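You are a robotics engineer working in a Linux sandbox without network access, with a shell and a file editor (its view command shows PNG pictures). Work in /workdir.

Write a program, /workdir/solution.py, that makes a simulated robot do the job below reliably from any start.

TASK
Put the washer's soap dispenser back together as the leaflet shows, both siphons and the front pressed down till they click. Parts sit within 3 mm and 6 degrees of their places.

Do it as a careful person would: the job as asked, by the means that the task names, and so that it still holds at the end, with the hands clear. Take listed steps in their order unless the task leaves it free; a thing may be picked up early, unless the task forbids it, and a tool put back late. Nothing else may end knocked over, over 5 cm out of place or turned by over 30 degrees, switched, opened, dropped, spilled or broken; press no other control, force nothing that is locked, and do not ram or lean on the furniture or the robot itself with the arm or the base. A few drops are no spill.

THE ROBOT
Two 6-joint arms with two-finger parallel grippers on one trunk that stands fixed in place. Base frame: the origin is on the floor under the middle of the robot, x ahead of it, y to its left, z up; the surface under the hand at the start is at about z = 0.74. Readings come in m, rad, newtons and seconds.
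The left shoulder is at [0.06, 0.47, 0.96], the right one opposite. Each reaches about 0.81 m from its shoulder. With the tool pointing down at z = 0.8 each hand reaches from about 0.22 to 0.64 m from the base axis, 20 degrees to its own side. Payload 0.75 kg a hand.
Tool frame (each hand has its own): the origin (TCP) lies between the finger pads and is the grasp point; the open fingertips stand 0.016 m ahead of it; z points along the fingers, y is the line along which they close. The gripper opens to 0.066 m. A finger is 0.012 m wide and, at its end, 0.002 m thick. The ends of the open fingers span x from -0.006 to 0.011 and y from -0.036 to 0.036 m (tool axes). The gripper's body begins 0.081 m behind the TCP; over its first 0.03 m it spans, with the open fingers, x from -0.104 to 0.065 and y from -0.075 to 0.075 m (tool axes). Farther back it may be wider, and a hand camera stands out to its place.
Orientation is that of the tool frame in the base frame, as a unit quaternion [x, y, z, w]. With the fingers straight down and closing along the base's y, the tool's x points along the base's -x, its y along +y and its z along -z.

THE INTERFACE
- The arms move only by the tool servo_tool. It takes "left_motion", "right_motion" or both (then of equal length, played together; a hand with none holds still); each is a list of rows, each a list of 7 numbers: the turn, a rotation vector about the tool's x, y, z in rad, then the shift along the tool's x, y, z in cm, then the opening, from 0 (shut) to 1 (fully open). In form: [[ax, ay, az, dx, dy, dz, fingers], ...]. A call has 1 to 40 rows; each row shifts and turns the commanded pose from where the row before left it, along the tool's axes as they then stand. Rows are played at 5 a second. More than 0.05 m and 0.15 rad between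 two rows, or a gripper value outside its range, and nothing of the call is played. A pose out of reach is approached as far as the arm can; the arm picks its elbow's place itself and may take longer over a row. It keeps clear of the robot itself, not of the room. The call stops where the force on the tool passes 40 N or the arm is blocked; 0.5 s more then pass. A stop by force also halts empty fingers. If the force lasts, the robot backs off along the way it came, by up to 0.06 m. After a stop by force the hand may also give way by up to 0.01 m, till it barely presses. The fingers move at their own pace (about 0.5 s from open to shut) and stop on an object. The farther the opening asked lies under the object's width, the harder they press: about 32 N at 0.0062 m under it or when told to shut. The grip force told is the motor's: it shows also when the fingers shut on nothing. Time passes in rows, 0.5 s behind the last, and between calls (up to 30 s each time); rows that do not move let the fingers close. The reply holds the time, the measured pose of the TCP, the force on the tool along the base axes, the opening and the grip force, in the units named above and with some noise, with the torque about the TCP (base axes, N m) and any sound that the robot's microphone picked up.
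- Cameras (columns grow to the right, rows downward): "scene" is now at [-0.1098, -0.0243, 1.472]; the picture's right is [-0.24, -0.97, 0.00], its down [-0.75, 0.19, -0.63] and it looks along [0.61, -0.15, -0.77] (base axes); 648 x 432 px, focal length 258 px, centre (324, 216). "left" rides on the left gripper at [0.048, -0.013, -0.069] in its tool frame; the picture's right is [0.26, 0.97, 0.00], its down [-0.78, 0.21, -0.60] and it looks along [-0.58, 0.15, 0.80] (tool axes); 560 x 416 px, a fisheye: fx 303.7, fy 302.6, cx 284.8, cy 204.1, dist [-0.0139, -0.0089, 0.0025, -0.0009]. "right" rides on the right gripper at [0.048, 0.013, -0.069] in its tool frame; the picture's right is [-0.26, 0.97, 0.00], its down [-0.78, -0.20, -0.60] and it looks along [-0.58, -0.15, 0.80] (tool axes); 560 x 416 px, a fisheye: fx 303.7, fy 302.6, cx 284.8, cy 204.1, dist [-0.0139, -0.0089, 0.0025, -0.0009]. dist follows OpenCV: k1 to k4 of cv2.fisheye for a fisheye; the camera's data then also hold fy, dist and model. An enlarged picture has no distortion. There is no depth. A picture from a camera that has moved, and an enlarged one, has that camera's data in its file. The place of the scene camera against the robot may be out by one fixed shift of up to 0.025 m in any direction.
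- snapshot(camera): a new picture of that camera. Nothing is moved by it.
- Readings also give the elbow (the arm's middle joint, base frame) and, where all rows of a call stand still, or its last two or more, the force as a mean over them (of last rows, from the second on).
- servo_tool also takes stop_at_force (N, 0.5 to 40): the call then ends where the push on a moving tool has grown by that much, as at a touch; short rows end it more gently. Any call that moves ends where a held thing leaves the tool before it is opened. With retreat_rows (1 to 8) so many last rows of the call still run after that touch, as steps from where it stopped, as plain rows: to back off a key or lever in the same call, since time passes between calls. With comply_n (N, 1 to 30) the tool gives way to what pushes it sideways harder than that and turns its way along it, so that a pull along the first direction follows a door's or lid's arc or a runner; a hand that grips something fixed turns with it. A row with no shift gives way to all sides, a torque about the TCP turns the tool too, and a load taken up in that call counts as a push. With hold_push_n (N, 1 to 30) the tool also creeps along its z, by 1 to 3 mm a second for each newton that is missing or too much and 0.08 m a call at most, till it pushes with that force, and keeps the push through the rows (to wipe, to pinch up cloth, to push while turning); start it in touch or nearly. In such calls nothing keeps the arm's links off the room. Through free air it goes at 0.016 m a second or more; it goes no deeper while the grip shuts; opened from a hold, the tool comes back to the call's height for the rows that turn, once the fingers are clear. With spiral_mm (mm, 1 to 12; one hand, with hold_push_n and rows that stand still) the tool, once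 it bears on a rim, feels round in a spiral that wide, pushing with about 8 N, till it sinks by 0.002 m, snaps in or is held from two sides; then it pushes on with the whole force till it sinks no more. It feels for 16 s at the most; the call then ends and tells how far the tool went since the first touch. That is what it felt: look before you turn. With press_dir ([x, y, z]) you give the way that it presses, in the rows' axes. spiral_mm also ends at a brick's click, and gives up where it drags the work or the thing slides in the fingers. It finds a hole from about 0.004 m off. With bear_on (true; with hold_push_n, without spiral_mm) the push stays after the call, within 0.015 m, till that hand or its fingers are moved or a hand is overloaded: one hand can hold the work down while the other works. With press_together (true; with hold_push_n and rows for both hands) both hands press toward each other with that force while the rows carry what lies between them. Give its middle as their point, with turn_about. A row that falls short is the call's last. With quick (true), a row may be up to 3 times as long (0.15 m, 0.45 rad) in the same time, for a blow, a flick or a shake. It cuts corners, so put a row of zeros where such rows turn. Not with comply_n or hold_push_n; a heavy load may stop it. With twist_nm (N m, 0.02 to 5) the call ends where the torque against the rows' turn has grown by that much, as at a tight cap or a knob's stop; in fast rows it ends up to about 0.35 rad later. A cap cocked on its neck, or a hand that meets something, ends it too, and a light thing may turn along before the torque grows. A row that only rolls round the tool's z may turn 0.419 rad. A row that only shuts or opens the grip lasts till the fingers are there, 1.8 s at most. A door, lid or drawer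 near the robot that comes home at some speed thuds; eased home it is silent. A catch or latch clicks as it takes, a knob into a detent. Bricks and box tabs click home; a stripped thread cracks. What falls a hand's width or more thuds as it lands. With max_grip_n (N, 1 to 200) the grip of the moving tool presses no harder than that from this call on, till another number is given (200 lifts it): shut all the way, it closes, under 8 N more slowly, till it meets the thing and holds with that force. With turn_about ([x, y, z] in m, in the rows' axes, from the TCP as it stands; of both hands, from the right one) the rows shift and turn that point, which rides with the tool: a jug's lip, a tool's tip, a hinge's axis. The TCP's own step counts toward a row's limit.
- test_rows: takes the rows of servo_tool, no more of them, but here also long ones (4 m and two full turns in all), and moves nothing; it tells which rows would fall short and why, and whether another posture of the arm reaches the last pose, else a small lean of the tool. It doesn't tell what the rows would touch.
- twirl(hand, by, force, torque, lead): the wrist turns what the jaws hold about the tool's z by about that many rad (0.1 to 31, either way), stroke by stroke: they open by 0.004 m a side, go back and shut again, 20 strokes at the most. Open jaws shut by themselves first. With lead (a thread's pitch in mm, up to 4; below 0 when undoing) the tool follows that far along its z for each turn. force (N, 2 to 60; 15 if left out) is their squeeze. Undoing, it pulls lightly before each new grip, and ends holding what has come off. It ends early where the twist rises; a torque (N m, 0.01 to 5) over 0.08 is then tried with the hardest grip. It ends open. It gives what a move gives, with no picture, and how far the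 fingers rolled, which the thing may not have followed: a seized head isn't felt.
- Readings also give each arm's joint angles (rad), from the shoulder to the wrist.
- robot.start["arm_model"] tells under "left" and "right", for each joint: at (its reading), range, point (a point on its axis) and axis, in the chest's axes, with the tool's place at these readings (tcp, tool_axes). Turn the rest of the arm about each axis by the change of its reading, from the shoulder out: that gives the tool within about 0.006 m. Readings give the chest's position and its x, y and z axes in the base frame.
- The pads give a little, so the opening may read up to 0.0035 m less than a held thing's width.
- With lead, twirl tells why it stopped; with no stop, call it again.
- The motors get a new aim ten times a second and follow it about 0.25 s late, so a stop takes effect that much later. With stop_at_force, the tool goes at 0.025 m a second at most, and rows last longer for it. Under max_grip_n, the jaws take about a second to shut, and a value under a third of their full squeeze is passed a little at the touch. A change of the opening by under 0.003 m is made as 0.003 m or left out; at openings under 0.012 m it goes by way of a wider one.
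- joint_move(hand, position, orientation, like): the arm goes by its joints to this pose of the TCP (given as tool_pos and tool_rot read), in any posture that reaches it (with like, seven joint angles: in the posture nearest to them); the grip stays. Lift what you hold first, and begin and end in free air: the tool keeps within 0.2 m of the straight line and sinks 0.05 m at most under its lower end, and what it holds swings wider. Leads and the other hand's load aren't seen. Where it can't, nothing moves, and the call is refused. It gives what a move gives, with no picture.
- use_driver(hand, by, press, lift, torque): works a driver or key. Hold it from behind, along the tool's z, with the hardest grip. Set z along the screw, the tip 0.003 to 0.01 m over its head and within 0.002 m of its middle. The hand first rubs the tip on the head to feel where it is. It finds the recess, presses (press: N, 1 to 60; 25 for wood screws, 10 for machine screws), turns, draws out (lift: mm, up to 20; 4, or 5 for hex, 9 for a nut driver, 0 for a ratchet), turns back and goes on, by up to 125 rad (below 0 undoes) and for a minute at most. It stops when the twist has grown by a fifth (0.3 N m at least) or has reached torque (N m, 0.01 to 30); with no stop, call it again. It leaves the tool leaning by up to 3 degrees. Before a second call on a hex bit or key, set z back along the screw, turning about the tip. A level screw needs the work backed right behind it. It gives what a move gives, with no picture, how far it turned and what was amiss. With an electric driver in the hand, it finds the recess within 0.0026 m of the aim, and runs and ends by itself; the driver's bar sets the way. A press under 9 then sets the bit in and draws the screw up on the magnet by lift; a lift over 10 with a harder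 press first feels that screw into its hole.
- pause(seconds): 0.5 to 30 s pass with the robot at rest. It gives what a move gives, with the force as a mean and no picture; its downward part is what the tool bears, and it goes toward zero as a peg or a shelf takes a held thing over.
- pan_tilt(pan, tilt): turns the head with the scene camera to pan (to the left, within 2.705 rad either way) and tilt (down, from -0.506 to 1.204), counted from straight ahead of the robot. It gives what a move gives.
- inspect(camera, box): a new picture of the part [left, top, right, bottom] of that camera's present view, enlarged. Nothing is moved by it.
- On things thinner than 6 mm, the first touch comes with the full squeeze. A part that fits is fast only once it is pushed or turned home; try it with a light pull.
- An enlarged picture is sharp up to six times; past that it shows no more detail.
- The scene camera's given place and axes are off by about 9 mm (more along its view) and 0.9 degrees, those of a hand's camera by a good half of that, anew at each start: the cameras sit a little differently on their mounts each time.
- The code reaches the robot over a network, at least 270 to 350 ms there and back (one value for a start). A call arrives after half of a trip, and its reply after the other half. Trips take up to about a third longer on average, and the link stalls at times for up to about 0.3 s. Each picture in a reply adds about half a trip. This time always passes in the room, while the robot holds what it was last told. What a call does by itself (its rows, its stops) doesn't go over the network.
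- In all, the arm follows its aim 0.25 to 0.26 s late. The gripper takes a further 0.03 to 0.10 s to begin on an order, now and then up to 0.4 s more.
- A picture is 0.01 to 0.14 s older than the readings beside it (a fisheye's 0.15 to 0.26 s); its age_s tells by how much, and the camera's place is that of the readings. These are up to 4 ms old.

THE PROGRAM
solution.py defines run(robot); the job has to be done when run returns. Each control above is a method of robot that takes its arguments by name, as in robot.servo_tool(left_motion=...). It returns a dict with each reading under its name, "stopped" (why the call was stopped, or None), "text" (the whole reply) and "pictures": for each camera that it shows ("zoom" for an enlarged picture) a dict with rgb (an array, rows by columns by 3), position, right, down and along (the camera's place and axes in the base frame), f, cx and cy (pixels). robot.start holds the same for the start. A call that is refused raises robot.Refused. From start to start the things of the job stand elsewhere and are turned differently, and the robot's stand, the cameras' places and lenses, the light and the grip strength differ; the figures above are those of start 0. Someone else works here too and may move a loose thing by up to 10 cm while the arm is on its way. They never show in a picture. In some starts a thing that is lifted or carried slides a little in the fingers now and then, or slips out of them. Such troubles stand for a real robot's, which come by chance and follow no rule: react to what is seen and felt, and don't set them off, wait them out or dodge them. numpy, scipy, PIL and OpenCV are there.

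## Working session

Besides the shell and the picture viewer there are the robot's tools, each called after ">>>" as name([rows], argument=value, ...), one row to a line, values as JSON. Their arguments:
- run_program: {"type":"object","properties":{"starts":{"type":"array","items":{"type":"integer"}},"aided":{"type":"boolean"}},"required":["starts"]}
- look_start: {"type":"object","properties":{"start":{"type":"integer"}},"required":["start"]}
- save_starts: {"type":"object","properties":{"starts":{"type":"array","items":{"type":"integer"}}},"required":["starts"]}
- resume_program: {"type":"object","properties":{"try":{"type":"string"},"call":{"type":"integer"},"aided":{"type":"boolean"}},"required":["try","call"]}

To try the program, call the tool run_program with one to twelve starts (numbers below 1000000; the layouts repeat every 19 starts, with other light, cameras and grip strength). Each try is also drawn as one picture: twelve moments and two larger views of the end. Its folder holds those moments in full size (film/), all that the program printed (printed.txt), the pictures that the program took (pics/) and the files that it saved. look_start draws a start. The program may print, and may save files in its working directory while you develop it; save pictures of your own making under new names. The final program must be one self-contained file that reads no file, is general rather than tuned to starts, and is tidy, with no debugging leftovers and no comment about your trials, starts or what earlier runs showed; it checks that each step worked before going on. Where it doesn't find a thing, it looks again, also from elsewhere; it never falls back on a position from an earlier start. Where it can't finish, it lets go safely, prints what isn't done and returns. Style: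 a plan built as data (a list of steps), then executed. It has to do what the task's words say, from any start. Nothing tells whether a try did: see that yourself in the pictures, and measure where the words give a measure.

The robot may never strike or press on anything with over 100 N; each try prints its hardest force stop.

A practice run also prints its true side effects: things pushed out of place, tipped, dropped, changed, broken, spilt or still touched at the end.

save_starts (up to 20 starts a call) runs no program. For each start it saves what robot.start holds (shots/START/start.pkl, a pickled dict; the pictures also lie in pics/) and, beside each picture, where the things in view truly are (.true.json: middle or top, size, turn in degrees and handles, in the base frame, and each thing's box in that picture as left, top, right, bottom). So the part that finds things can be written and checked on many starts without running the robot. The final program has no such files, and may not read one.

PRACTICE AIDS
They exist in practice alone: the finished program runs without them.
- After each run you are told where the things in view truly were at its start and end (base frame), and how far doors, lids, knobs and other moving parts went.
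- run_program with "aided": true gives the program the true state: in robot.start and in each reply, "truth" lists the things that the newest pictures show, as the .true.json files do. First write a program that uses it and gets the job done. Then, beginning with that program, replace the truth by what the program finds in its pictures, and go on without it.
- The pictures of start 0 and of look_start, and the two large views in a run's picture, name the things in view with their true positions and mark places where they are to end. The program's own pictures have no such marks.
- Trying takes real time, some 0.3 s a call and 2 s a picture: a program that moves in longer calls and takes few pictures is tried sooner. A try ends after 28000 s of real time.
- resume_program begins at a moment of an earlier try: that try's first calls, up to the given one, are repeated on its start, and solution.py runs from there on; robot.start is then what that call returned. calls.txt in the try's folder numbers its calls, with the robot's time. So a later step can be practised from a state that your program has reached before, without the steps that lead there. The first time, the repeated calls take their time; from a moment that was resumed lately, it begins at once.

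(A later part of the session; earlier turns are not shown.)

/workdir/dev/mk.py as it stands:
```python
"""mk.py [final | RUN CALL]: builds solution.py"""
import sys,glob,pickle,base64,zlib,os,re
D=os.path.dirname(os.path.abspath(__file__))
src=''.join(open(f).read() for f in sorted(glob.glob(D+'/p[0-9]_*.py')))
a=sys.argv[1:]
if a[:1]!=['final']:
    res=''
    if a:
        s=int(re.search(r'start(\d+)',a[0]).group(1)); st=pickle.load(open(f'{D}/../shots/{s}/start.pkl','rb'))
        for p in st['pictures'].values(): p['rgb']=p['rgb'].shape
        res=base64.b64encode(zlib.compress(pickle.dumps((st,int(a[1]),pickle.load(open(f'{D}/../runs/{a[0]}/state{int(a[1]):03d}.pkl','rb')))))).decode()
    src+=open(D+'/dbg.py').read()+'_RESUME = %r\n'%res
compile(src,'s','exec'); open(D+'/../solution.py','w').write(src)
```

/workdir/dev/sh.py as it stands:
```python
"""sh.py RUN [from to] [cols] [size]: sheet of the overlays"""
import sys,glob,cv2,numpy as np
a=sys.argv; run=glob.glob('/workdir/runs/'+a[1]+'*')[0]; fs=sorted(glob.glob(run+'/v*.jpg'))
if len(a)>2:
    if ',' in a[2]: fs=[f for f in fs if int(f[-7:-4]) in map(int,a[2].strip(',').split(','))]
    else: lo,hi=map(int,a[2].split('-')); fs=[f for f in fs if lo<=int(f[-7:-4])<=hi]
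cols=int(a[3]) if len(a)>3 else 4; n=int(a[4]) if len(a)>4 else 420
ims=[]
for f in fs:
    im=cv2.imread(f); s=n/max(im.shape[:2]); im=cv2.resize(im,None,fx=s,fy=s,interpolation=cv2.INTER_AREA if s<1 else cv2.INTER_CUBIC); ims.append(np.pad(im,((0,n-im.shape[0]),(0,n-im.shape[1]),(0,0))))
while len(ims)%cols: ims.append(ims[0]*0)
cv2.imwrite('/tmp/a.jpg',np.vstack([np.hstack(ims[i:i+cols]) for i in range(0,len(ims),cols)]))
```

View /tmp/a.jpg

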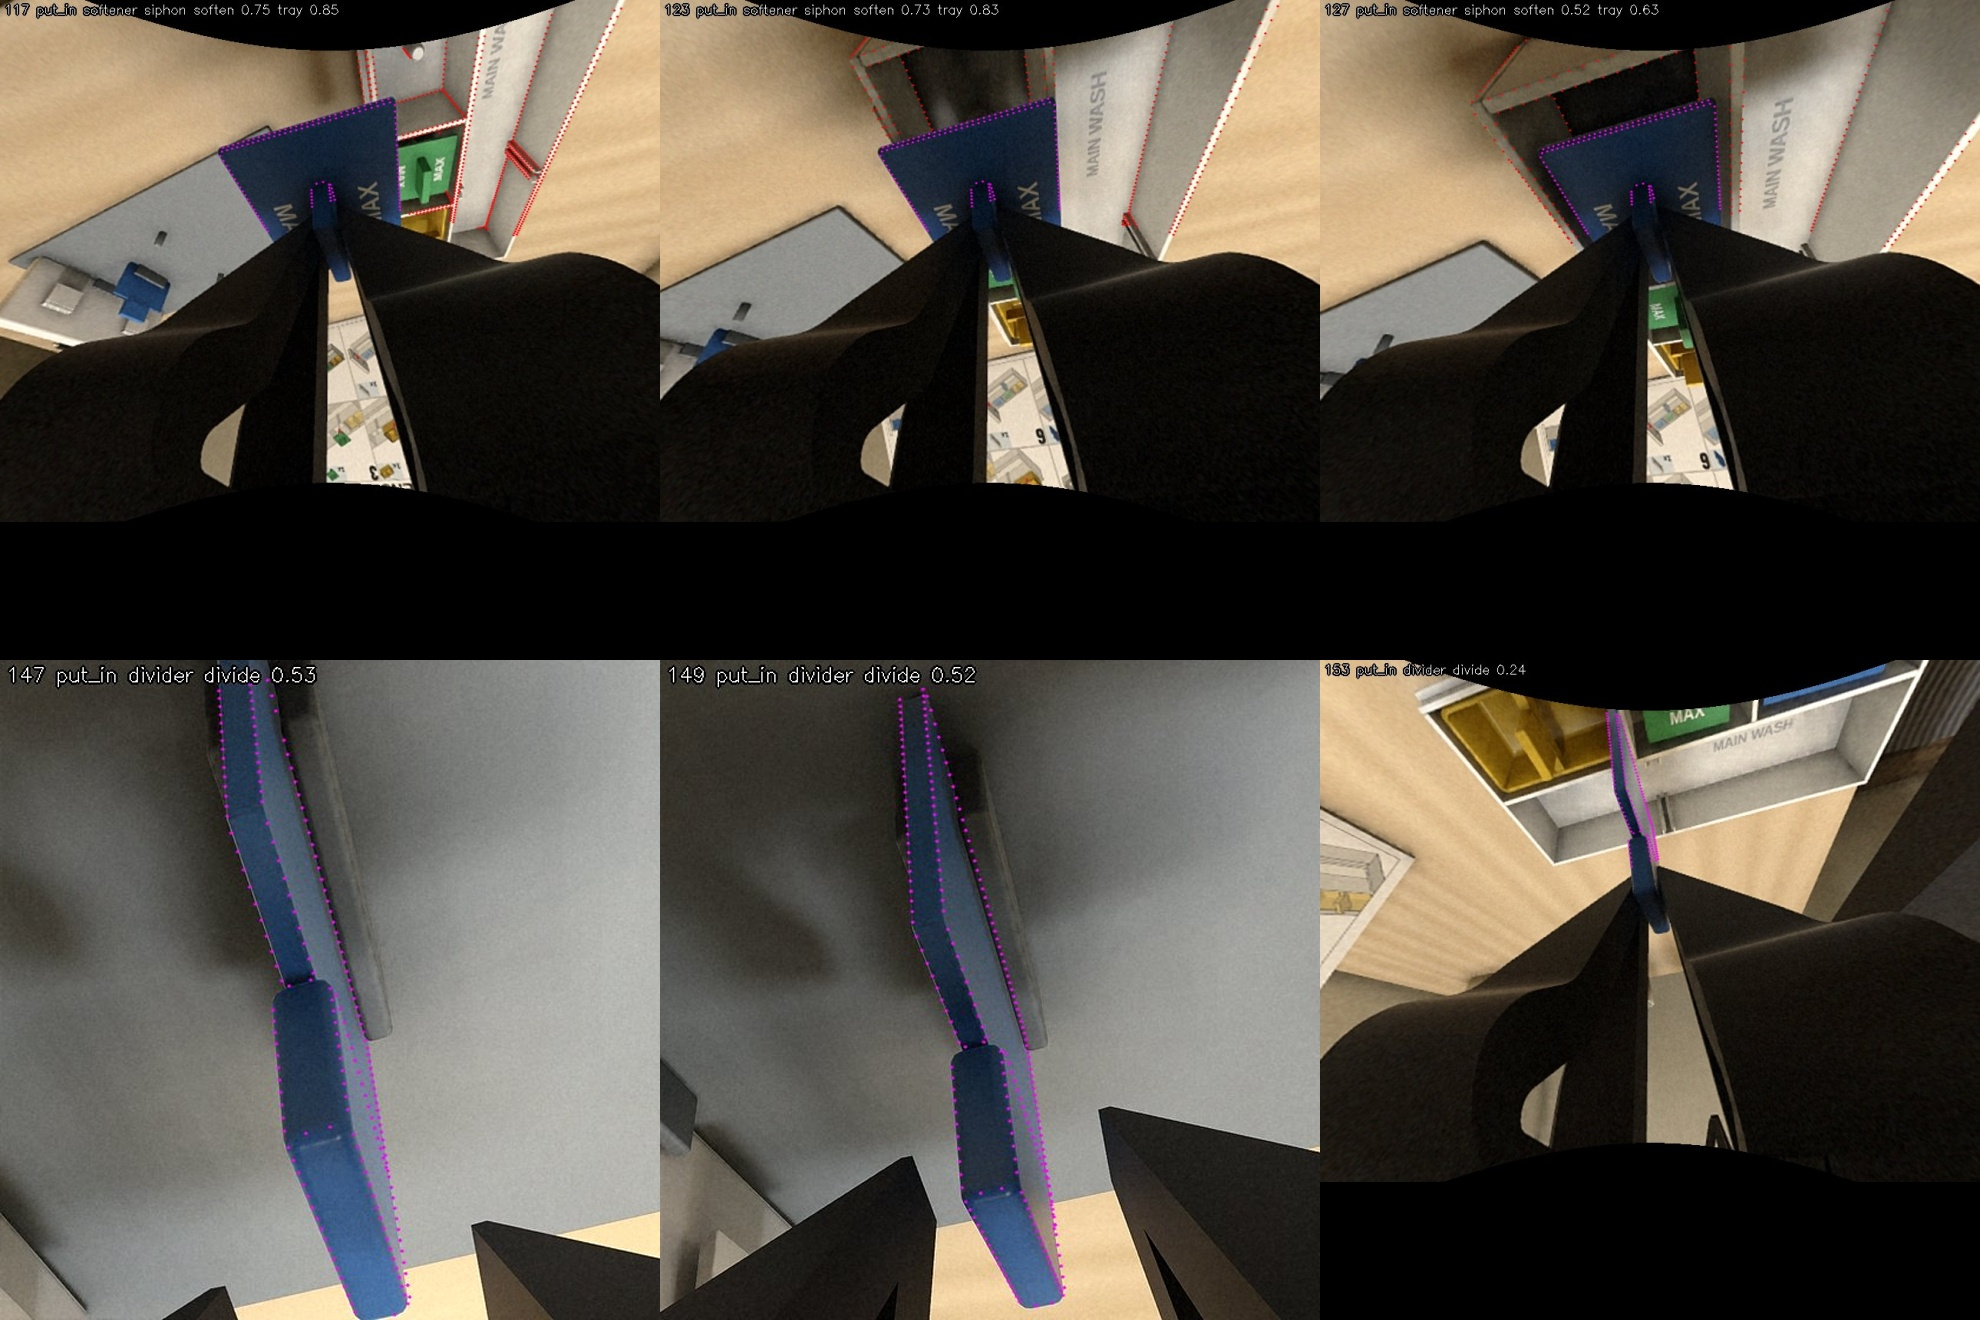

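```bash
cd /workdir/dev; wc -l p*.py dbg.py mk.py lib.py sh.py; cat p1_geom.py p2_shape.py
```

```text
   68 p1_geom.py
  125 p2_shape.py
  214 p3_view.py
   37 p4_chain.py
  233 p5_arm.py
   31 p6_things.py
  255 p7_job.py
  100 dbg.py
   13 mk.py
   37 lib.py
   12 sh.py
 1125 total
import itertools

import cv2
import numpy as np
from scipy.spatial.transform import Rotation

MM = 1e-3
DEG = np.pi / 180
DOWN = np.diag([-1., 1, -1, 1])     # the tool with its fingers straight down


# ---------------------------------------------------------------- poses (4 x 4)

def pose(xyz=(0, 0, 0), turn=(0, 0, 0)):
    out = np.eye(4)
    out[:3, :3] = Rotation.from_rotvec(turn).as_matrix()
    out[:3, 3] = xyz
    return out


def flat(x, y, z, yaw):
    return pose((x, y, z), (0, 0, yaw))


def inv(T):
    out = np.eye(4)
    out[:3, :3] = T[:3, :3].T
    out[:3, 3] = -T[:3, :3].T @ T[:3, 3]
    return out


def apply(T, points):
    return np.asarray(points, float) @ T[:3, :3].T + T[:3, 3]


def rotvec(R):
    return Rotation.from_matrix(R[:3, :3]).as_rotvec()


def gap(A, B):
    """Shift and turn that take pose A to pose B, along the axes they are given in."""
    return np.r_[B[:3, 3] - A[:3, 3], rotvec(B[:3, :3] @ A[:3, :3].T)]


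def nudge(T, d):
    """Pose T shifted by d[:3] and turned about its own origin by d[3:]."""
    turn = Rotation.from_rotvec(d[3:] if len(d) > 3 else (0, 0, 0)) * Rotation.from_matrix(T[:3, :3])
    return pose(T[:3, 3] + d[:3], turn.as_rotvec())


def lifted(T, dz):
    return nudge(T, np.array([0, 0, dz]))


def yaw_of(T):
    return np.arctan2(T[1, 0] - T[0, 1], T[0, 0] + T[1, 1])


def tilt_of(T):
    return np.arccos(np.clip(T[2, 2], -1, 1))


def wrap(angle):
    return (angle + np.pi) % (2 * np.pi) - np.pi


def unit(v):
    return v / (np.linalg.norm(v, axis=-1, keepdims=True) + 1e-12)


# ---------------------------------------------------------------- shapes

class Shape:
    """A rigid thing made of boxes and upright rods (mm), with points along its edges.

    A box is (x0, x1, y0, y1, z0, z1, edge radius, or 0 where it shows no edges), a rod (x, y, radius, z0, z1).
    """

    def __init__(self, colour, boxes, rods=(), step=2.0, corner=0.0):
        self.colour = colour
        boxes = np.array(boxes, float) * MM
        self.rods = np.array(rods, float).reshape(-1, 5) * MM
        cores = [(x - .7 * r, x + .7 * r, y - .7 * r, y + .7 * r, z0, z1) for x, y, r, z0, z1 in self.rods]
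        solids = np.vstack([boxes[:, :6], np.reshape(cores, (-1, 6))])
        self.low, self.high = solids[:, 0::2], solids[:, 1::2]
        self.bounds = np.array([self.low.min(0), self.high.max(0)])
        self.middle = self.bounds.mean(0)
        self.corners = np.array([c for box in zip(self.low, self.high) for c in itertools.product(*zip(*box))])
        rows = []
        for box in boxes[boxes[:, 6] > 0]:
            rows += self._box_edges(box, step * MM, corner * MM)
        for x, y, r, z0, z1 in self.rods:
            for z in np.arange(z0 + 3 * MM, z1 - 3 * MM, step * MM):
                for side in (1, -1):
                    rows.append([x, y, z, 0, 0, 1, side, 0, 0, 0, 0, 0, r, 2])
        rows = np.array(rows)
        self.point, self.tangent, self.face_a, self.face_b = (rows[:, i:i + 3] for i in (0, 3, 6, 9))
        self.radius, self.kind = rows[:, 12], rows[:, 13]

    def _box_edges(self, box, step, corner):
        """Rows of point, tangent, two face normals, radius and kind (0 ridge, 1 groove)."""
        low, high, radius, eye, rows = box[0:6:2], box[1:6:2], box[6], np.eye(3), []
        for k, sa, sb in itertools.product(range(3), (-1, 1), (-1, 1)):
            i, j = (k + 1) % 3, (k + 2) % 3
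            span = high[k] - low[k] - 2 * radius
            if span < 4 * MM:
                continue
            count = max(2, int(span / step))
            points = np.tile(np.where(sa * eye[i] + sb * eye[j] > 0, high, low), (count, 1))
            points[:, k] = low[k] + radius + span * (np.arange(count) + .5) / count
            a, b = sa * eye[i], sb * eye[j]
            both, only_a, only_b = (self.holds(points + 0.2 * MM * d) for d in (a + b, a - b, b - a))
            inset = (self.bounds[1] - self.middle - np.abs(points - self.middle))[:, :2].max(1)
            for p, ab, oa, ob in zip(*(v[inset > corner - 1e-6] for v in (points, both, only_a, only_b))):
                if not (ab or oa or ob):
                    rows.append([*(p - radius * (a + b)), *eye[k], *a, *b, radius, 0])
                elif ab and oa != ob:
                    rows.append([*p, *eye[k], *(-a if oa else a), *(b if oa else -b), 0, 1])
        return rows

    def holds(self, points, margin=0.0):
        p = points[:, None]
        return ((p > self.low - margin) & (p < self.high + margin)).all(2).any(1)

    def blocks(self, points, eye, margin=0.0):
        """Whether the thing lies between each point and the eye."""
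        ray = (eye - points)[:, None]
        ray = np.where(np.abs(ray) < 1e-9, 1e-9, ray)
        t0, t1 = (self.low - margin - points[:, None]) / ray, (self.high + margin - points[:, None]) / ray
        enter, leave = np.minimum(t0, t1).max(2), np.maximum(t0, t1).min(2)
        return ((enter < leave) & (leave > 0) & (enter < 1)).any(1)

    def edges(self, eye, every=1):
        """Edge points seen from the eye: place, tangent, a direction to one side, and which side is the thing's."""
        p, t, a, b, r, kind = (v[::every] for v in (self.point, self.tangent, self.face_a, self.face_b, self.radius, self.kind))
        sight = eye - p
        sight = unit(sight - t * (sight * t).sum(1, keepdims=True))
        across = np.cross(t, sight)
        facing_a, facing_b = (sight * a).sum(1), (sight * b).sum(1)
        outline = (kind == 2) | (kind == 0) & ((facing_a > 0) != (facing_b > 0))
        crease = (kind < 2) & (facing_a > .08) & (facing_b > .08) & (r < 2 * MM)
        side = np.where(kind == 2, a[:, 0], np.sign((across * (a + b)).sum(1)))
        out = np.where(outline[:, None], across * side[:, None], unit(a + b))
        place = p + r[:, None] * out
        probe = np.where((kind == 0)[:, None], p + (r[:, None] + .1 * MM) * (a + b), place + .2 * MM * out)
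        keep = np.flatnonzero(outline | crease)
        keep = keep[~self.blocks(probe[keep], eye)]
        inward = np.where(outline[:, None], -out, np.where((a[:, 2] > b[:, 2])[:, None], -b, -a))
        if self.colour == "white":
            top = np.maximum(a[:, 2] * (facing_a > .1), b[:, 2] * (facing_b > .1)) > .5
            signed = (top & (kind == 0))[keep]
        elif self.colour == "grey":
            signed = np.zeros(len(keep), bool)
        else:
            behind = probe[keep] + 3 * (probe[keep] - eye)
            signed = (outline & (p[:, 2] > 5 * MM))[keep] & ~self.blocks(behind, probe[keep] + .3 * MM * out[keep])
        return place[keep], t[keep], inward[keep], signed


class Fingers:
    """The two wedge-shaped fingers at an opening, in the tool's frame."""

    colour = "black"
    middle = np.zeros(3)
    TIP = np.array([-1.3, 8.3, -.2, 1.8]) * MM       # x from, x to, y from, y to at the very end
    ROOT = np.array([-14.4, 15.4, 3.5, 18]) * MM     # the same, 36 mm farther back

    def __init__(self, width):
        self.width = width

    def ring(self, side, z, grow=0.0):
        """The four corners of a finger's cross-section."""
        x0, x1, y0, y1 = self.TIP + (self.ROOT - self.TIP) * (16 * MM - z) / (36 * MM) + grow * np.array([-1, 1, -1, 1])
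        return np.array([[x, side * (self.width / 2 + y), z] for x, y in ((x0, y0), (x1, y0), (x1, y1), (x0, y1))])

    def hulls(self, grow):
        return [np.vstack([self.ring(side, 16 * MM + grow, grow), self.ring(side, -20 * MM, grow),
                           self.ring(side, -50 * MM, grow + 2 * MM)]) for side in (1, -1)]

    def edges(self, eye, every=1):
        rows = []
        for side in (1, -1):
            tip, root = self.ring(side, 16 * MM), self.ring(side, -12 * MM)
            corners = np.vstack([tip, root])
            for a, b in [(tip[k], end[j]) for k in range(4) for end, j in ((root, k), (tip, k - 1))]:
                normal = unit(np.cross(b - a, eye - a))
                heights = (corners - a) @ normal
                if heights.min() > -1e-6 or heights.max() < 1e-6:
                    count = int(np.linalg.norm(b - a) / (.6 * MM))
                    for s in (np.arange(1, count - 1) + .5) / count:
                        rows.append([*(a + s * (b - a)), *unit(b - a), *(normal * np.sign(heights.mean()))])
        rows = np.array(rows)[::every]
        return rows[:, :3], rows[:, 3:6], rows[:, 6:], np.ones(len(rows), bool)
```

```bash
cd /workdir/dev; cat p3_view.py p4_chain.py
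```

```text
# ---------------------------------------------------------------- pictures

LEAST_TINT = {"yellow": .65, "green": .2, "blue": .2}


def tint(rgb, colour):
    """How strongly each pixel has the colour, on a scale on which a clear edge is a step of about 0.3."""
    r, g, b = np.moveaxis(np.log(rgb + 12), -1, 0)
    if colour == "white":
        return 1.5 * b
    if colour == "black":
        return -.1 * (r + g + b)
    if colour == "yellow":
        return .5 * (r + g) - b
    if colour == "green":
        return g - .7 * r - .3 * b
    return .7 * (b - r)


class View:
    """An enlarged (undistorted) picture, with the camera's pose as it was read."""

    def __init__(self, picture):
        self.rgb = np.asarray(picture["rgb"], np.float32)
        self.f, self.centre = picture["f"], np.array([picture["cx"], picture["cy"]]) - .5
        self.size = np.array(self.rgb.shape[1::-1])
        self.camera = camera_pose(picture)
        self.hidden = (self.rgb.max(2) == 0).astype(np.uint8)
        self._layers = {}

    def project(self, points):
        return self.f * points[..., :2] / np.maximum(points[..., 2:], 1e-3) + self.centre

    def ray(self, pixel):
        return np.append((np.asarray(pixel) - self.centre) / self.f, 1)

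    def layers(self, colour, blur):
        """Tint, brightness and blueness, smoothed."""
        if (colour, blur) not in self._layers:
            rgb = cv2.GaussianBlur(self.rgb, (0, 0), blur)
            self._layers[colour, blur] = np.dstack([tint(rgb, colour), np.log(rgb.mean(2) + 12), 2.5 * tint(rgb, "blue")])
        return self._layers[colour, blur]

    def cover(self, points, grow=0):
        """Leave out the part of the picture that the points (camera frame) span, grown by so many pixels."""
        outline = cv2.convexHull(np.rint(self.project(points)).astype(np.int32))
        cv2.fillConvexPoly(self.hidden, outline, 1)
        cv2.polylines(self.hidden, [outline], True, 1, 2 * grow + 1)
        self._layers = {}

    def free(self, pixels, margin):
        """Whether each pixel is in the picture and not behind the fingers."""
        if "room" not in self._layers:
            room = np.pad(1 - self.hidden[1:-1, 1:-1], 1)
            self._layers["room"] = cv2.distanceTransform(room, cv2.DIST_L2, 3)
        u, v = np.clip(np.rint(pixels), 0, self.size - 1).astype(int).T
        return self._layers["room"][v, u] > margin

    def edges(self, shape, T, others=(), every=1, margin=3):
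        """The shape's edge points in view at pose T (camera frame): place, pixel, normal and whether it has a sign."""
        place, tangent, inward, signed = shape.edges(inv(T)[:3, 3], every)
        place, tangent, inward = apply(T, place), tangent @ T[:3, :3].T, inward @ T[:3, :3].T
        pixel = self.project(place)
        along = self.project(place + MM * tangent) - pixel
        normal = unit(along) @ [[0, 1], [-1, 0]]
        normal *= np.where(((self.project(place + MM * inward) - pixel) * normal).sum(1) < 0, -1, 1)[:, None]
        keep = (place[:, 2] > .02) & (np.linalg.norm(along, axis=1) * place[:, 2] > .25 * MM * self.f)
        if margin is not None:
            keep &= self.free(pixel, margin)
        for other, at in others:
            back = inv(at)
            keep[keep] = ~other.blocks(apply(back, place[keep]), back[:3, 3], .5 * MM)
        return place[keep], pixel[keep], normal[keep], signed[keep]

    def profiles(self, colour, pixel, normal, signed, blur, reach):
        """Edge strength (0 to 1) and its peaks' offsets, along each normal."""
        offsets = np.arange(-reach - 2, reach + 3) * blur * .8
        tangent = normal @ [[0, -1], [1, 0]]
        total = 0
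        for slide in (-2.5 * blur, 0, 2.5 * blur):
            at = (pixel + slide * tangent)[:, None] + offsets[:, None] * normal[:, None]
            total = total + cv2.remap(self.layers(colour, blur), at.astype(np.float32), None, cv2.INTER_LINEAR,
                                      borderMode=cv2.BORDER_REPLICATE) / 3
        slope = total[:, 2:] - total[:, :-2]
        rise = np.where(signed[:, None], slope[..., 0], np.hypot(slope[..., 1], slope[..., 2]))
        left, mid, right = rise[:, :-2], rise[:, 1:-1], rise[:, 2:]
        peak = (mid > left) & (mid >= right) & (mid > 0)
        where = offsets[2:-2] + .4 * blur * np.where(peak, (left - right) / np.minimum(left - 2 * mid + right, -1e-9), 0)
        return peak * mid ** 2 / (mid ** 2 + np.where(signed, .08, .05)[:, None] ** 2), where

    def jacobian(self, place, normal, origin):
        """How far each edge point moves along its normal, for a shift and a turn about the origin."""
        slope = np.c_[normal, -(normal * place[:, :2]).sum(1) / place[:, 2]] * self.f / place[:, 2:]
        return np.c_[slope, np.cross(place - origin, slope)]

    def fit(self, shape, start, belief=None, others=(), blurs=(3, 2, 1.2, 1.2)):
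        """Move the shape from its start pose onto the picture's edges. Belief is an information matrix about the start."""
        belief = spread(20 * MM, 8 * DEG) if belief is None else belief
        T = start
        for blur in blurs:
            place, pixel, normal, signed = self.edges(shape, T, others, margin=2 * blur + 1)
            if len(place) < 12:
                return Fit(start, 0.0, 0)
            strength, where = self.profiles(shape.colour, pixel, normal, signed, blur, 7)
            J, so_far, d = self.jacobian(place, normal, T[:3, 3]), gap(start, T), np.zeros(6)
            for width in blur * np.array([2.5, 2, 1.5, 1.1, .8, .6, .6]):
                w = strength * np.exp(-.5 * ((where - (J @ d)[:, None]) / width) ** 2)
                w *= np.where(signed, 1, .5)[:, None] / (w.sum(1, keepdims=True) + .25) / (3 * width) ** 2
                known = J.T @ (J * w.sum(1)[:, None])
                d = np.linalg.solve(known + belief, J.T @ (w * where).sum(1) - belief @ so_far)
            T = nudge(T, d)
        hit = (strength * np.exp(-.5 * ((where - (J @ d)[:, None]) / blur) ** 2)).max(1)
        if shape.colour in LEAST_TINT:
            inside = cv2.remap(self.layers(shape.colour, blur)[..., 0], (pixel + 2.5 * normal)[None].astype(np.float32),
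                               None, cv2.INTER_LINEAR, borderMode=cv2.BORDER_REPLICATE)[0]
            hit = hit * (np.where(signed, inside, np.median(inside)) > LEAST_TINT[shape.colour])
        return Fit(T, np.average(hit, weights=np.where(signed, 1, .3)), len(hit))

    def find(self, shape, guess, reach, swing, rise=6 * MM, tip=2 * DEG, others=(), tries=4):
        """The best fit within reach (m) and swing (rad, about the vertical) of a guessed pose, whose height and
        tilt are known to about rise and tip. All poses are in the base frame."""
        back, eye, middle = inv(self.camera), self.camera[:3, 3], apply(guess, shape.middle)
        others = [(other, back @ T) for other, T in others]
        depth = max(apply(back, middle)[2], .05)
        radius = min(np.linalg.norm(shape.bounds[1] - shape.middle) * self.f / depth, 300)
        cell = 2 * int(np.clip(radius / 40 + .5, 1, 4))
        yaws = np.linspace(-swing, swing, 2 * int(swing * radius / (2.5 * cell) + .5) + 1) if swing * radius > 1.25 * cell else [0]
        count = int(reach / min(.08 * depth + .01, 28 * cell * depth / self.f)) + 1
        spots = reach * (2 * np.arange(count) + 1 - count) / count
        heights = [-rise, 0, rise] if rise * radius > 3 * cell * depth else [0]
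        guesses = [back @ nudge(guess, np.array([x, y, z, 0, 0, yaw])) for x in spots for y in spots for z in heights for yaw in yaws]
        starts = []
        for T in self.search(shape, guesses, 1.15 * reach / count, others, 12 * tries, cell):
            T = self.camera @ T
            ray = apply(T, shape.middle) - eye
            height = np.clip(eye[2] + ray[2], middle[2] + heights[0], middle[2] + heights[-1])
            T = nudge(T, ray * np.clip((height - eye[2]) / ray[2] - 1, -.2, .2))
            apart = [np.linalg.norm(apply(T, shape.bounds) - apply(S, shape.bounds), axis=1).max() for S in starts]
            if len(starts) < tries and min(apart, default=1) * self.f / depth > 1.5 * cell:
                starts.append(T)
        axes = np.kron(np.eye(2), self.camera[:3, :3])
        belief = axes.T @ np.diag(np.array([20 * MM, 20 * MM, rise, tip, tip, 8 * DEG]) ** -2.) @ axes
        blurs = {2: (2, 1.2, 1.2), 4: (3, 2, 1.2, 1.2)}.get(cell, (4, 3, 2, 1.2, 1.2))
        best = max((self.fit(shape, back @ T, belief, others, blurs) for T in [guess] + starts), key=lambda fit: fit.merit)
        return Fit(self.camera @ best.T, best.quality, best.count)

    def search(self, shape, guesses, reach, others=(), keep=3, cell=4):
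        """The best few of the guessed poses, each slid across the picture by up to reach (m)."""
        maps, pad = self._edge_maps(shape.colour, cell)
        found = []
        for T in guesses:
            place, pixel, normal, signed = self.edges(shape, T, others, every=3, margin=None)
            middle = apply(T, shape.middle)
            n = int(min(pad // 2, reach * self.f / middle[2] / cell + 1))
            spot = np.rint((pixel + .5) / cell - .5).astype(int) + pad
            inside = ((spot >= n) & (spot < np.array(maps.shape[:0:-1]) - n)).all(1)
            if inside.sum() < 8:
                continue
            turn = np.rint(np.arctan2(normal[:, 1], normal[:, 0]) / (np.pi / 8)).astype(int)
            score = np.zeros((2 * n + 1, 2 * n + 1), np.float32)
            for (u, v), layer in zip(spot[inside], np.where(signed, turn % 16, 16 + turn % 8)[inside]):
                score += maps[layer, v - n:v + n + 1, u - n:u + n + 1]
            score /= np.sqrt(inside.sum())
            for _ in range(2):
                v, u = np.unravel_index(score.argmax(), score.shape)
                shift = np.array([u - n, v - n, 0]) * cell * middle[2] / self.f
                found.append((score[v, u], nudge(T, shift)))
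                score[max(v - 2, 0):v + 3, max(u - 2, 0):u + 3] = -np.inf
        found.sort(key=lambda item: -item[0])
        return [T for _, T in found[:keep]]

    def _edge_maps(self, colour, cell):
        """Coarse maps of edge strength: 16 signed directions of the tint, 8 unsigned ones of the brightness."""
        if (colour, "maps", cell) not in self._layers:
            layers = self.layers(colour, .5 * cell)
            dx, dy = (cv2.Sobel(layers, cv2.CV_32F, *order)[::2, ::2] * cell / 10 for order in ((1, 0), (0, 1)))
            size, angle = np.hypot(dx, dy), np.arctan2(dy, dx)
            bluer = size[..., 2] > size[..., 1]
            size[bluer, 1], angle[bluer, 1] = size[bluer, 2], angle[bluer, 2]
            hidden = cv2.dilate(self.hidden, np.ones((2 * cell + 1,) * 2, np.uint8))[::2, ::2] > 0
            maps, pad = [], 64
            for k in range(24):
                layer, period, scale, weight = (0, 1, .08, 1) if k < 16 else (1, 2, .05, .3)
                aligned = np.exp(-(wrap(period * (angle[..., layer] - k % 16 * np.pi / 8)) / period / .4) ** 2)
                strength = aligned * size[..., layer] ** 2 / (size[..., layer] ** 2 + scale ** 2)
                strength = weight * np.where(hidden, 0, strength - .15).astype(np.float32)
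                maps.append(np.pad(cv2.resize(strength, tuple(self.size // cell), interpolation=cv2.INTER_AREA), pad))
            self._layers[colour, "maps", cell] = np.array(maps), pad
        return self._layers[colour, "maps", cell]


class Fit:
    """A fitted pose, the share of its edge points that lie on edges, and their number."""

    def __init__(self, T, quality, count):
        self.T, self.quality, self.count = T, quality, count

    @property
    def merit(self):
        return (self.quality - .2) * np.sqrt(self.count)


def spread(shift, turn):
    """The information matrix of a pose known to about that shift and turn."""
    return np.diag(np.r_[np.ones(3) / shift, np.ones(3) / turn] ** 2)


def camera_pose(picture):
    T = np.eye(4)
    T[:3, :3] = Rotation.from_matrix(np.column_stack([picture[k] for k in ("right", "down", "along")])).as_matrix()
    T[:3, 3] = picture["position"]
    return T


# ---------------------------------------------------------------- arm kinematics

class Chain:
    """Forward and inverse kinematics of one arm, over the six joints that move."""

    def __init__(self, model, chest):
        self.used = [i for i, (low, high) in enumerate(model["range"]) if high > low]
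        self.zero, self.limits, points, axes = (np.array(model[k])[self.used] for k in ("at", "range", "point", "axis"))
        self.points, self.axes = apply(chest, points), unit(axes @ chest[:3, :3].T)
        self.tool = chest @ pose(model["tcp"], Rotation.from_matrix(np.transpose(model["tool_axes"])).as_rotvec())
        self.shoulder = self.points[1]

    def forward(self, q):
        """The tool's pose and its Jacobian (shift of the TCP, then turn)."""
        turns = Rotation.from_rotvec(self.axes * (q - self.zero)[:, None]).as_matrix()
        R, shift, points, axes = np.eye(3), np.zeros(3), [], []
        for turn, point, axis in zip(turns, self.points, self.axes):
            points.append(R @ point + shift)
            axes.append(R @ axis)
            R = R @ turn
            shift = points[-1] - R @ point
        T = np.eye(4)
        T[:3, :3], T[:3, 3] = R @ self.tool[:3, :3], R @ self.tool[:3, 3] + shift
        return T, np.vstack([np.cross(axes, T[:3, 3] - points).T, np.transpose(axes)])

    def inverse(self, T, q):
        """The joint angles near q that reach T, or None."""
        for _ in range(40):
            now, J = self.forward(q)
            miss = gap(now, T)
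            if np.abs(miss).max() < 1e-5:
                return q
            step = J.T @ np.linalg.solve(J @ J.T + 1e-6 * np.eye(6), miss)
            q = q + step * min(1, .3 / np.abs(step).max())
        return None
```

```bash
cd /workdir/dev; cat p5_arm.py p6_things.py
```

```text
# ---------------------------------------------------------------- cameras and arms

TIPS = np.array([3.5, 0, 16]) * MM      # the middle between the fingertips, in the tool's frame
PADS = np.array([3.5, 0, 9]) * MM


class Trouble(Exception):
    """A step did not work."""


def enlarge(robot, name, camera, points, widest=np.inf):
    """An enlarged picture of the points from the camera at that pose, at most widest (rad) to each side."""
    lens, seen = robot.start["pictures"][name], apply(inv(camera), points)
    size = np.array(lens["rgb"].shape[1::-1])
    if lens.get("model") == "fisheye":
        off_axis = unit(seen[:, :2]) * np.arctan2(np.hypot(*seen[:, :2].T), seen[:, 2])[:, None]
        aspect = np.ones(2)
    else:
        off_axis, aspect = seen[:, :2] / seen[:, 2:], size / size[1]
    pixels = np.clip(lens["f"] * off_axis + [lens["cx"], lens["cy"]], 0, size)
    half = np.clip((np.ptp(pixels, axis=0) / 2 / aspect).max(), size[1] / 12, min(widest * lens["f"], size[1] / 2)) * aspect
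    middle = np.clip((pixels.min(0) + pixels.max(0)) / 2, half, size - half)
    return robot.inspect(camera=name, box=np.r_[middle - half, middle + half].astype(int).tolist())["pictures"]["zoom"]


def straighten(picture):
    """A whole fisheye picture, redrawn without its distortion."""
    f, cx, cy = 340, 430, 340
    x, y = np.meshgrid((np.arange(2 * cx) + .5 - cx) / f, (np.arange(2 * cy) + .5 - cy) / f)
    angle = np.arctan(np.hypot(x, y))
    scale = angle * np.polyval([*picture["dist"][::-1], 1], angle ** 2) / np.hypot(x, y)
    u, v = picture["cx"] - .5 + picture["f"] * scale * x, picture["cy"] - .5 + picture["fy"] * scale * y
    rgb = cv2.remap(picture["rgb"], u.astype(np.float32), v.astype(np.float32), cv2.INTER_CUBIC, borderMode=cv2.BORDER_REPLICATE)
    inside = (u > 0) & (v > 0) & (u < picture["rgb"].shape[1] - 1) & (v < picture["rgb"].shape[0] - 1)
    return {**picture, "rgb": np.maximum(rgb, 1) * inside[..., None], "f": f, "cx": cx, "cy": cy}


class Head:
    """The scene camera, turned to the table."""

    def __init__(self, robot):
        self.robot, self.shift = robot, np.zeros(3)
        robot.pan_tilt(pan=-.1, tilt=.95)
        self.camera = camera_pose(robot.snapshot(camera="scene")["pictures"]["scene"])

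    def look(self, points):
        view = View(enlarge(self.robot, "scene", nudge(self.camera, self.shift), points))
        view.camera = nudge(view.camera, self.shift)
        return view


class Arm:
    """Moves one soft arm to true poses, and looks through its hand's camera."""

    BAND = np.array([2.5, 9.5, 7, 1.6, 1.2, 4.2]) * 1e-3        # rad that a joint stays behind, by its friction
    STIFFNESS = np.array([43, 265, 227, 10, 37, 10.])           # N m / rad
    FULL_WIDTH = 0.066
    LEAST_BEND = 0.34                                           # rad at the elbow; straighter is out of reach

    def __init__(self, robot, side):
        start = robot.start
        self.robot, self.side = robot, side
        self.chain = Chain(start["arm_model"][side], pose(start["chest position"], rotvec(np.transpose(start["chest axes"]))))
        self.clicks = 0
        self._note(start)
        self._forget_lead()
        self.opening = min(1., self.width / self.FULL_WIDTH)
        self.bias = np.zeros(6)
        self.eye = self.mount = inv(self.read) @ camera_pose(start["pictures"][side])

    @property
    def tool(self):
        """The true pose of the tool, as far as it is known."""
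        return nudge(self.read, self.bias)

    def _note(self, reply):
        self.width, self.force = reply[self.side + "_width"], np.array(reply[self.side + "_contact_force"])
        self.q = np.array(reply[self.side + "_joint angles"])[self.chain.used]
        self._refine(pose(reply[self.side + "_tool_pos"], Rotation.from_quat(reply[self.side + "_tool_rot"]).as_rotvec()))

    def _refine(self, read):
        """Correct the joint angles by the finer reading of the tool's pose."""
        T, J = self.chain.forward(self.q)
        weighted = J.T * np.repeat([10, .25], 3)
        self.q = self.q + np.linalg.solve(weighted @ J + np.eye(6), weighted @ gap(T, read))
        self.read = self.chain.forward(self.q)[0]

    def _forget_lead(self):
        self.aim, self.goal, self.sag, self.way = self.read, self.q, np.zeros(6), np.zeros(6)

    def joints(self, T, near):
        """The joint angles near the given ones for a true pose, or None where it is out of reach."""
        q = self.chain.inverse(nudge(T, -self.bias), near)
        return q if q is not None and self._margin(q) > 0 else None

    def _margin(self, q):
        low, high = self.chain.limits.T
        return min(q[2] - self.LEAST_BEND, 2 * min((q - low).min(), (high - q).min()) - .06)

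    def room(self, T):
        """How far (rad) the joints stay from their limits at a true pose; below 0 where it is out of reach."""
        bearing = np.arctan2(*(T[:3, 3] - self.chain.shoulder)[1::-1])
        q = self.chain.inverse(nudge(T, -self.bias), np.array([bearing, .2, 1.4, 0, 1.5, wrap(bearing - yaw_of(T @ DOWN))]))
        return -1 if q is None else self._margin(wrap(q))

    def path(self, goal, speed=.12, q=None):
        """Joint angles row by row along an eased straight line, turning whichever way the wrist allows; or None."""
        first = self.q if q is None else q
        start = nudge(self.chain.forward(first)[0], self.bias)
        swing, shift = yaw_of(goal @ inv(start)), goal[:3, 3] - start[:3, 3]
        for yaw in (swing, swing - 2 * np.pi * np.sign(swing)):
            lean = rotvec(flat(0, 0, 0, -yaw) @ goal @ inv(start))
            count = int(7.5 * max(np.linalg.norm(shift), (abs(yaw) + np.linalg.norm(lean)) / 4) / speed) + 2
            rows = [first]
            for t in np.arange(1, count + 1) / count:
                s = t * t * (3 - 2 * t)
                T = nudge(nudge(start, np.r_[s * shift, s * lean]), np.r_[0, 0, 0, 0, 0, s * yaw])
                rows.append(self.joints(T, rows[-1]))
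                if rows[-1] is None:
                    break
            else:
                return rows
        return None

    def _play(self, poses):
        """Command the tool through the poses, one a row or more, and let it come to rest."""
        rows = []
        for goal in poses:
            d = gap(self.aim, goal)
            parts = int(max(np.linalg.norm(d[:3]) / .045, np.linalg.norm(d[3:]) / .14)) + 1
            for _ in range(parts):
                shift, turn = d.reshape(2, 3) @ self.aim[:3, :3] / parts
                rows.append([*turn, *(100 * shift), self.opening])
                self.aim = nudge(self.aim, d / parts)
        rows += [[0] * 6 + [self.opening]] * 2
        for at in range(0, len(rows), 40):
            reply = self.robot.servo_tool(**{self.side + "_motion": np.array(rows[at:at + 40]).tolist()})
            self._note(reply)
            self.clicks += any(sound in reply["text"].lower() for sound in ("click", "snap"))
            if reply["stopped"]:
                self._forget_lead()
                raise Trouble("the %s hand was stopped: %s" % (self.side, reply["stopped"]))

    def _route(self, goal, speed, q=None):
        rows = self.path(goal, speed, q)
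        if rows is None:
            raise Trouble("the %s hand cannot reach there" % self.side)
        return rows

    def _led(self, q):
        """The command that leads each joint by its sag and its friction; the shoulder's grows with the reach."""
        reach = np.hypot(*(self.chain.forward(q)[0][:3, 3] - self.chain.shoulder)[:2])
        return self.chain.forward(q + self.sag + self.way * self.BAND * [1, reach / .38, 1, 1, 1, 1])[0]

    def _follow(self, *legs):
        """Go through lists of joint angles."""
        poses = []
        for rows in legs:
            for before, q in zip(rows, rows[1:]):
                self.way = np.where(np.abs(q - before) * (len(rows) - 1) > .2 * self.BAND, np.sign(q - before), self.way)
                poses.append(self._led(q))
        self.goal = legs[-1][-1]
        self._play(poses)

    def move(self, goal, speed=.12):
        """Go to a true pose in a straight line."""
        self._follow(self._route(goal, speed))

    def settle(self, goal, within=MM, point=(0, 0, 0)):
        """Come down to a pose, each joint always from the same side so that its friction repeats, and correct
        until the point (tool frame) is that near the vertical through its goal."""
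        for attempt in range(8):
            there = self._route(lifted(goal, 10 * MM), .12)
            down = self._route(goal, .03, there[-1])
            back = down[0] - np.where(down[-1] - down[0] < -.2 * self.BAND, -1, 1) * (self.BAND / 2 + 3e-3)
            self._follow(there, [down[0], back, back], [back, down[0]], down)
            learnt = (self.goal - self.q) * (1 if attempt < 2 else .6)
            self.sag, self.goal = self.sag + learnt, self.goal - learnt
            miss, turn = apply(goal, point) - apply(self.tool, point), np.linalg.norm(gap(self.tool, goal)[3:])
            if np.hypot(*miss[:2]) < within * (1 + attempt / 8) and abs(miss[2]) < max(MM, within) and turn < 8 * MM + 4 * within:
                return

    def shift(self, by, speed=.02):
        """Go on from the last goal without turning. Returns how far the hand stays short of the new one."""
        goal = nudge(nudge(self.chain.forward(self.goal)[0], self.bias), np.asarray(by))
        self._follow(self._route(goal, speed, self.goal))
        return goal[:3, 3] - self.tool[:3, 3]

    def press(self, newtons, q):
        """Push the pads straight down from the joint angles q, by the joint torques that this takes; 0 lets up."""
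        T, J = self.chain.forward(q)
        give = J.T @ np.r_[0, 0, -1, np.cross(T[:3, :3] @ PADS, [0, 0, -1])] / self.STIFFNESS
        self.way, self.goal = np.clip(newtons * give / self.BAND, -1, 1), q
        start = self.aim
        d = gap(start, self._led(q + newtons * give))
        count = int(np.linalg.norm(d[:3]) / (3 * MM)) + 1
        self._play([nudge(start, d * (k + 1) / count) for k in range(count)])

    def grip(self, width):
        self.opening = width / self.FULL_WIDTH
        self._play([self.aim] * 2)

    def look(self, points=None):
        """A picture of the points, or of all that the camera sees, with the fingers marked as hidden."""
        if points is None:
            view = View(straighten(self.robot.snapshot(camera=self.side)["pictures"][self.side]))
        else:
            view = View(enlarge(self.robot, self.side, self.tool @ self.eye, points, .6))
        self._refine(view.camera @ inv(self.mount))
        view.camera = self.tool @ self.eye
        for hull in Fingers(self.width).hulls(1.2 * MM):
            view.cover(apply(inv(self.eye), hull))
        return view

    def level(self, seen, yaw=None):
        """Learn how the hand truly leans from the seen pose of a thing that stands upright. Returns that pose put right."""
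        before = self.tool
        self.bias = self.bias + np.r_[0, 0, 0, rotvec(flat(0, 0, 0, yaw_of(seen) if yaw is None else yaw) @ inv(seen))]
        return self.tool @ inv(before) @ seen

    def find_fingers(self):
        """Measure where the camera sits against the fingertips."""
        fingers = Fingers(self.width)
        tips = np.vstack([fingers.ring(side, z, 22 * MM) for side in (1, -1) for z in (16 * MM, 0)])
        view = View(enlarge(self.robot, self.side, self.eye, tips, .62))
        guesses = [inv(self.eye) @ pose((0, 0, z)) for z in np.arange(-12, 13, 4) * MM]
        fits = [view.fit(fingers, T, spread(5 * MM, .3 * DEG), blurs=(4, 3, 2, 1.2)) for T in view.search(fingers, guesses, 16 * MM, keep=4)]
        best = max(fits, key=lambda fit: fit.merit)
        if best.quality > .55:
            self.eye = inv(best.T)
        return best.quality > .55


# ---------------------------------------------------------------- the dispenser (sizes in mm, z = 0 at each thing's foot)

def walls(a, b, thick, z0, z1, radius):
    """Four walls round a rectangle with half sides a and b."""
    return [(-a, a, b - thick, b, z0, z1, radius), (-a, a, -b, thick - b, z0, z1, radius),
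            (-a, thick - a, thick - b, b - thick, z0, z1, radius), (a - thick, a, thick - b, b - thick, z0, z1, radius)]


def siphon(colour, half_length):
    return Shape(colour, [(-half_length, half_length, -24, 24, 34.7, 37, .4), (-13.8, 13.8, -3, 3, 37, 56, .9)],
                 [(0, 0, 7, 0, 34.7)], step=1.5)


SHAPES = {
    "tray": Shape("white", [(-125, 125, -60, 60, 0, 4.2, .4), *walls(125, 60, 3, 4.2, 50, .4), (-122, 122, 2, 5, 4.2, 50, .4),
                            (-31.5, -28.5, 5, 57, 4.2, 50, .4), (38.5, 41.5, 5, 57, 4.2, 50, .4),
                            (-125, 111, 60, 64, 40.5, 43.7, .4), (-125, 111, -64, -60, 40.5, 43.7, .4),
                            *[(x, x + 3, y, y + 3.6, 4.2, 46, .2) for x in (-24.9, -18.1) for y in (-57, -1.6)]],
                  [(5, 31, 3.65, 4.2, 36.3), (78, 31, 3.65, 4.2, 36.3)], step=3),
    "board": Shape("grey", [(-180, 180, -90, 90, 0, 6, .5)], step=4),
    "insert": Shape("yellow", [(-41.5, 41.5, -22.5, 22.5, 0, 4, 1.5), *walls(41.5, 22.5, 2, 4, 32, 0), *walls(43.5, 24.5, 2.7, 32, 37, 0),
                               *walls(43.5, 24.5, 2.7, 37, 40, .9), (-3, 3, -21.8, 21.8, 30, 40, .8), (-3, 3, -12.8, 12.8, 40, 64, .9)],
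                    step=1.5, corner=6.5),
    "bleach siphon": siphon("green", 24),
    "softener siphon": siphon("blue", 31),
    "divider": Shape("blue", [(-1.6, 1.6, -29, 29, 0, 44.4, .5), (-3, 3, -13.8, 13.8, 44.4, 64, .9)], step=1.5),
    "front": Shape("grey", [(-5, 13, -80, 80, 0, 80, 3.2), *[(-13, -5, y - 13.2, y + 13.2, 50.5, 53.7, .4) for y in (-43.1, 43.1)],
                            *[(-13, -10.4, y - 13.2, y + 13.2, 27.6, 50.5, .4) for y in (-43.1, 43.1)]]),
}
```

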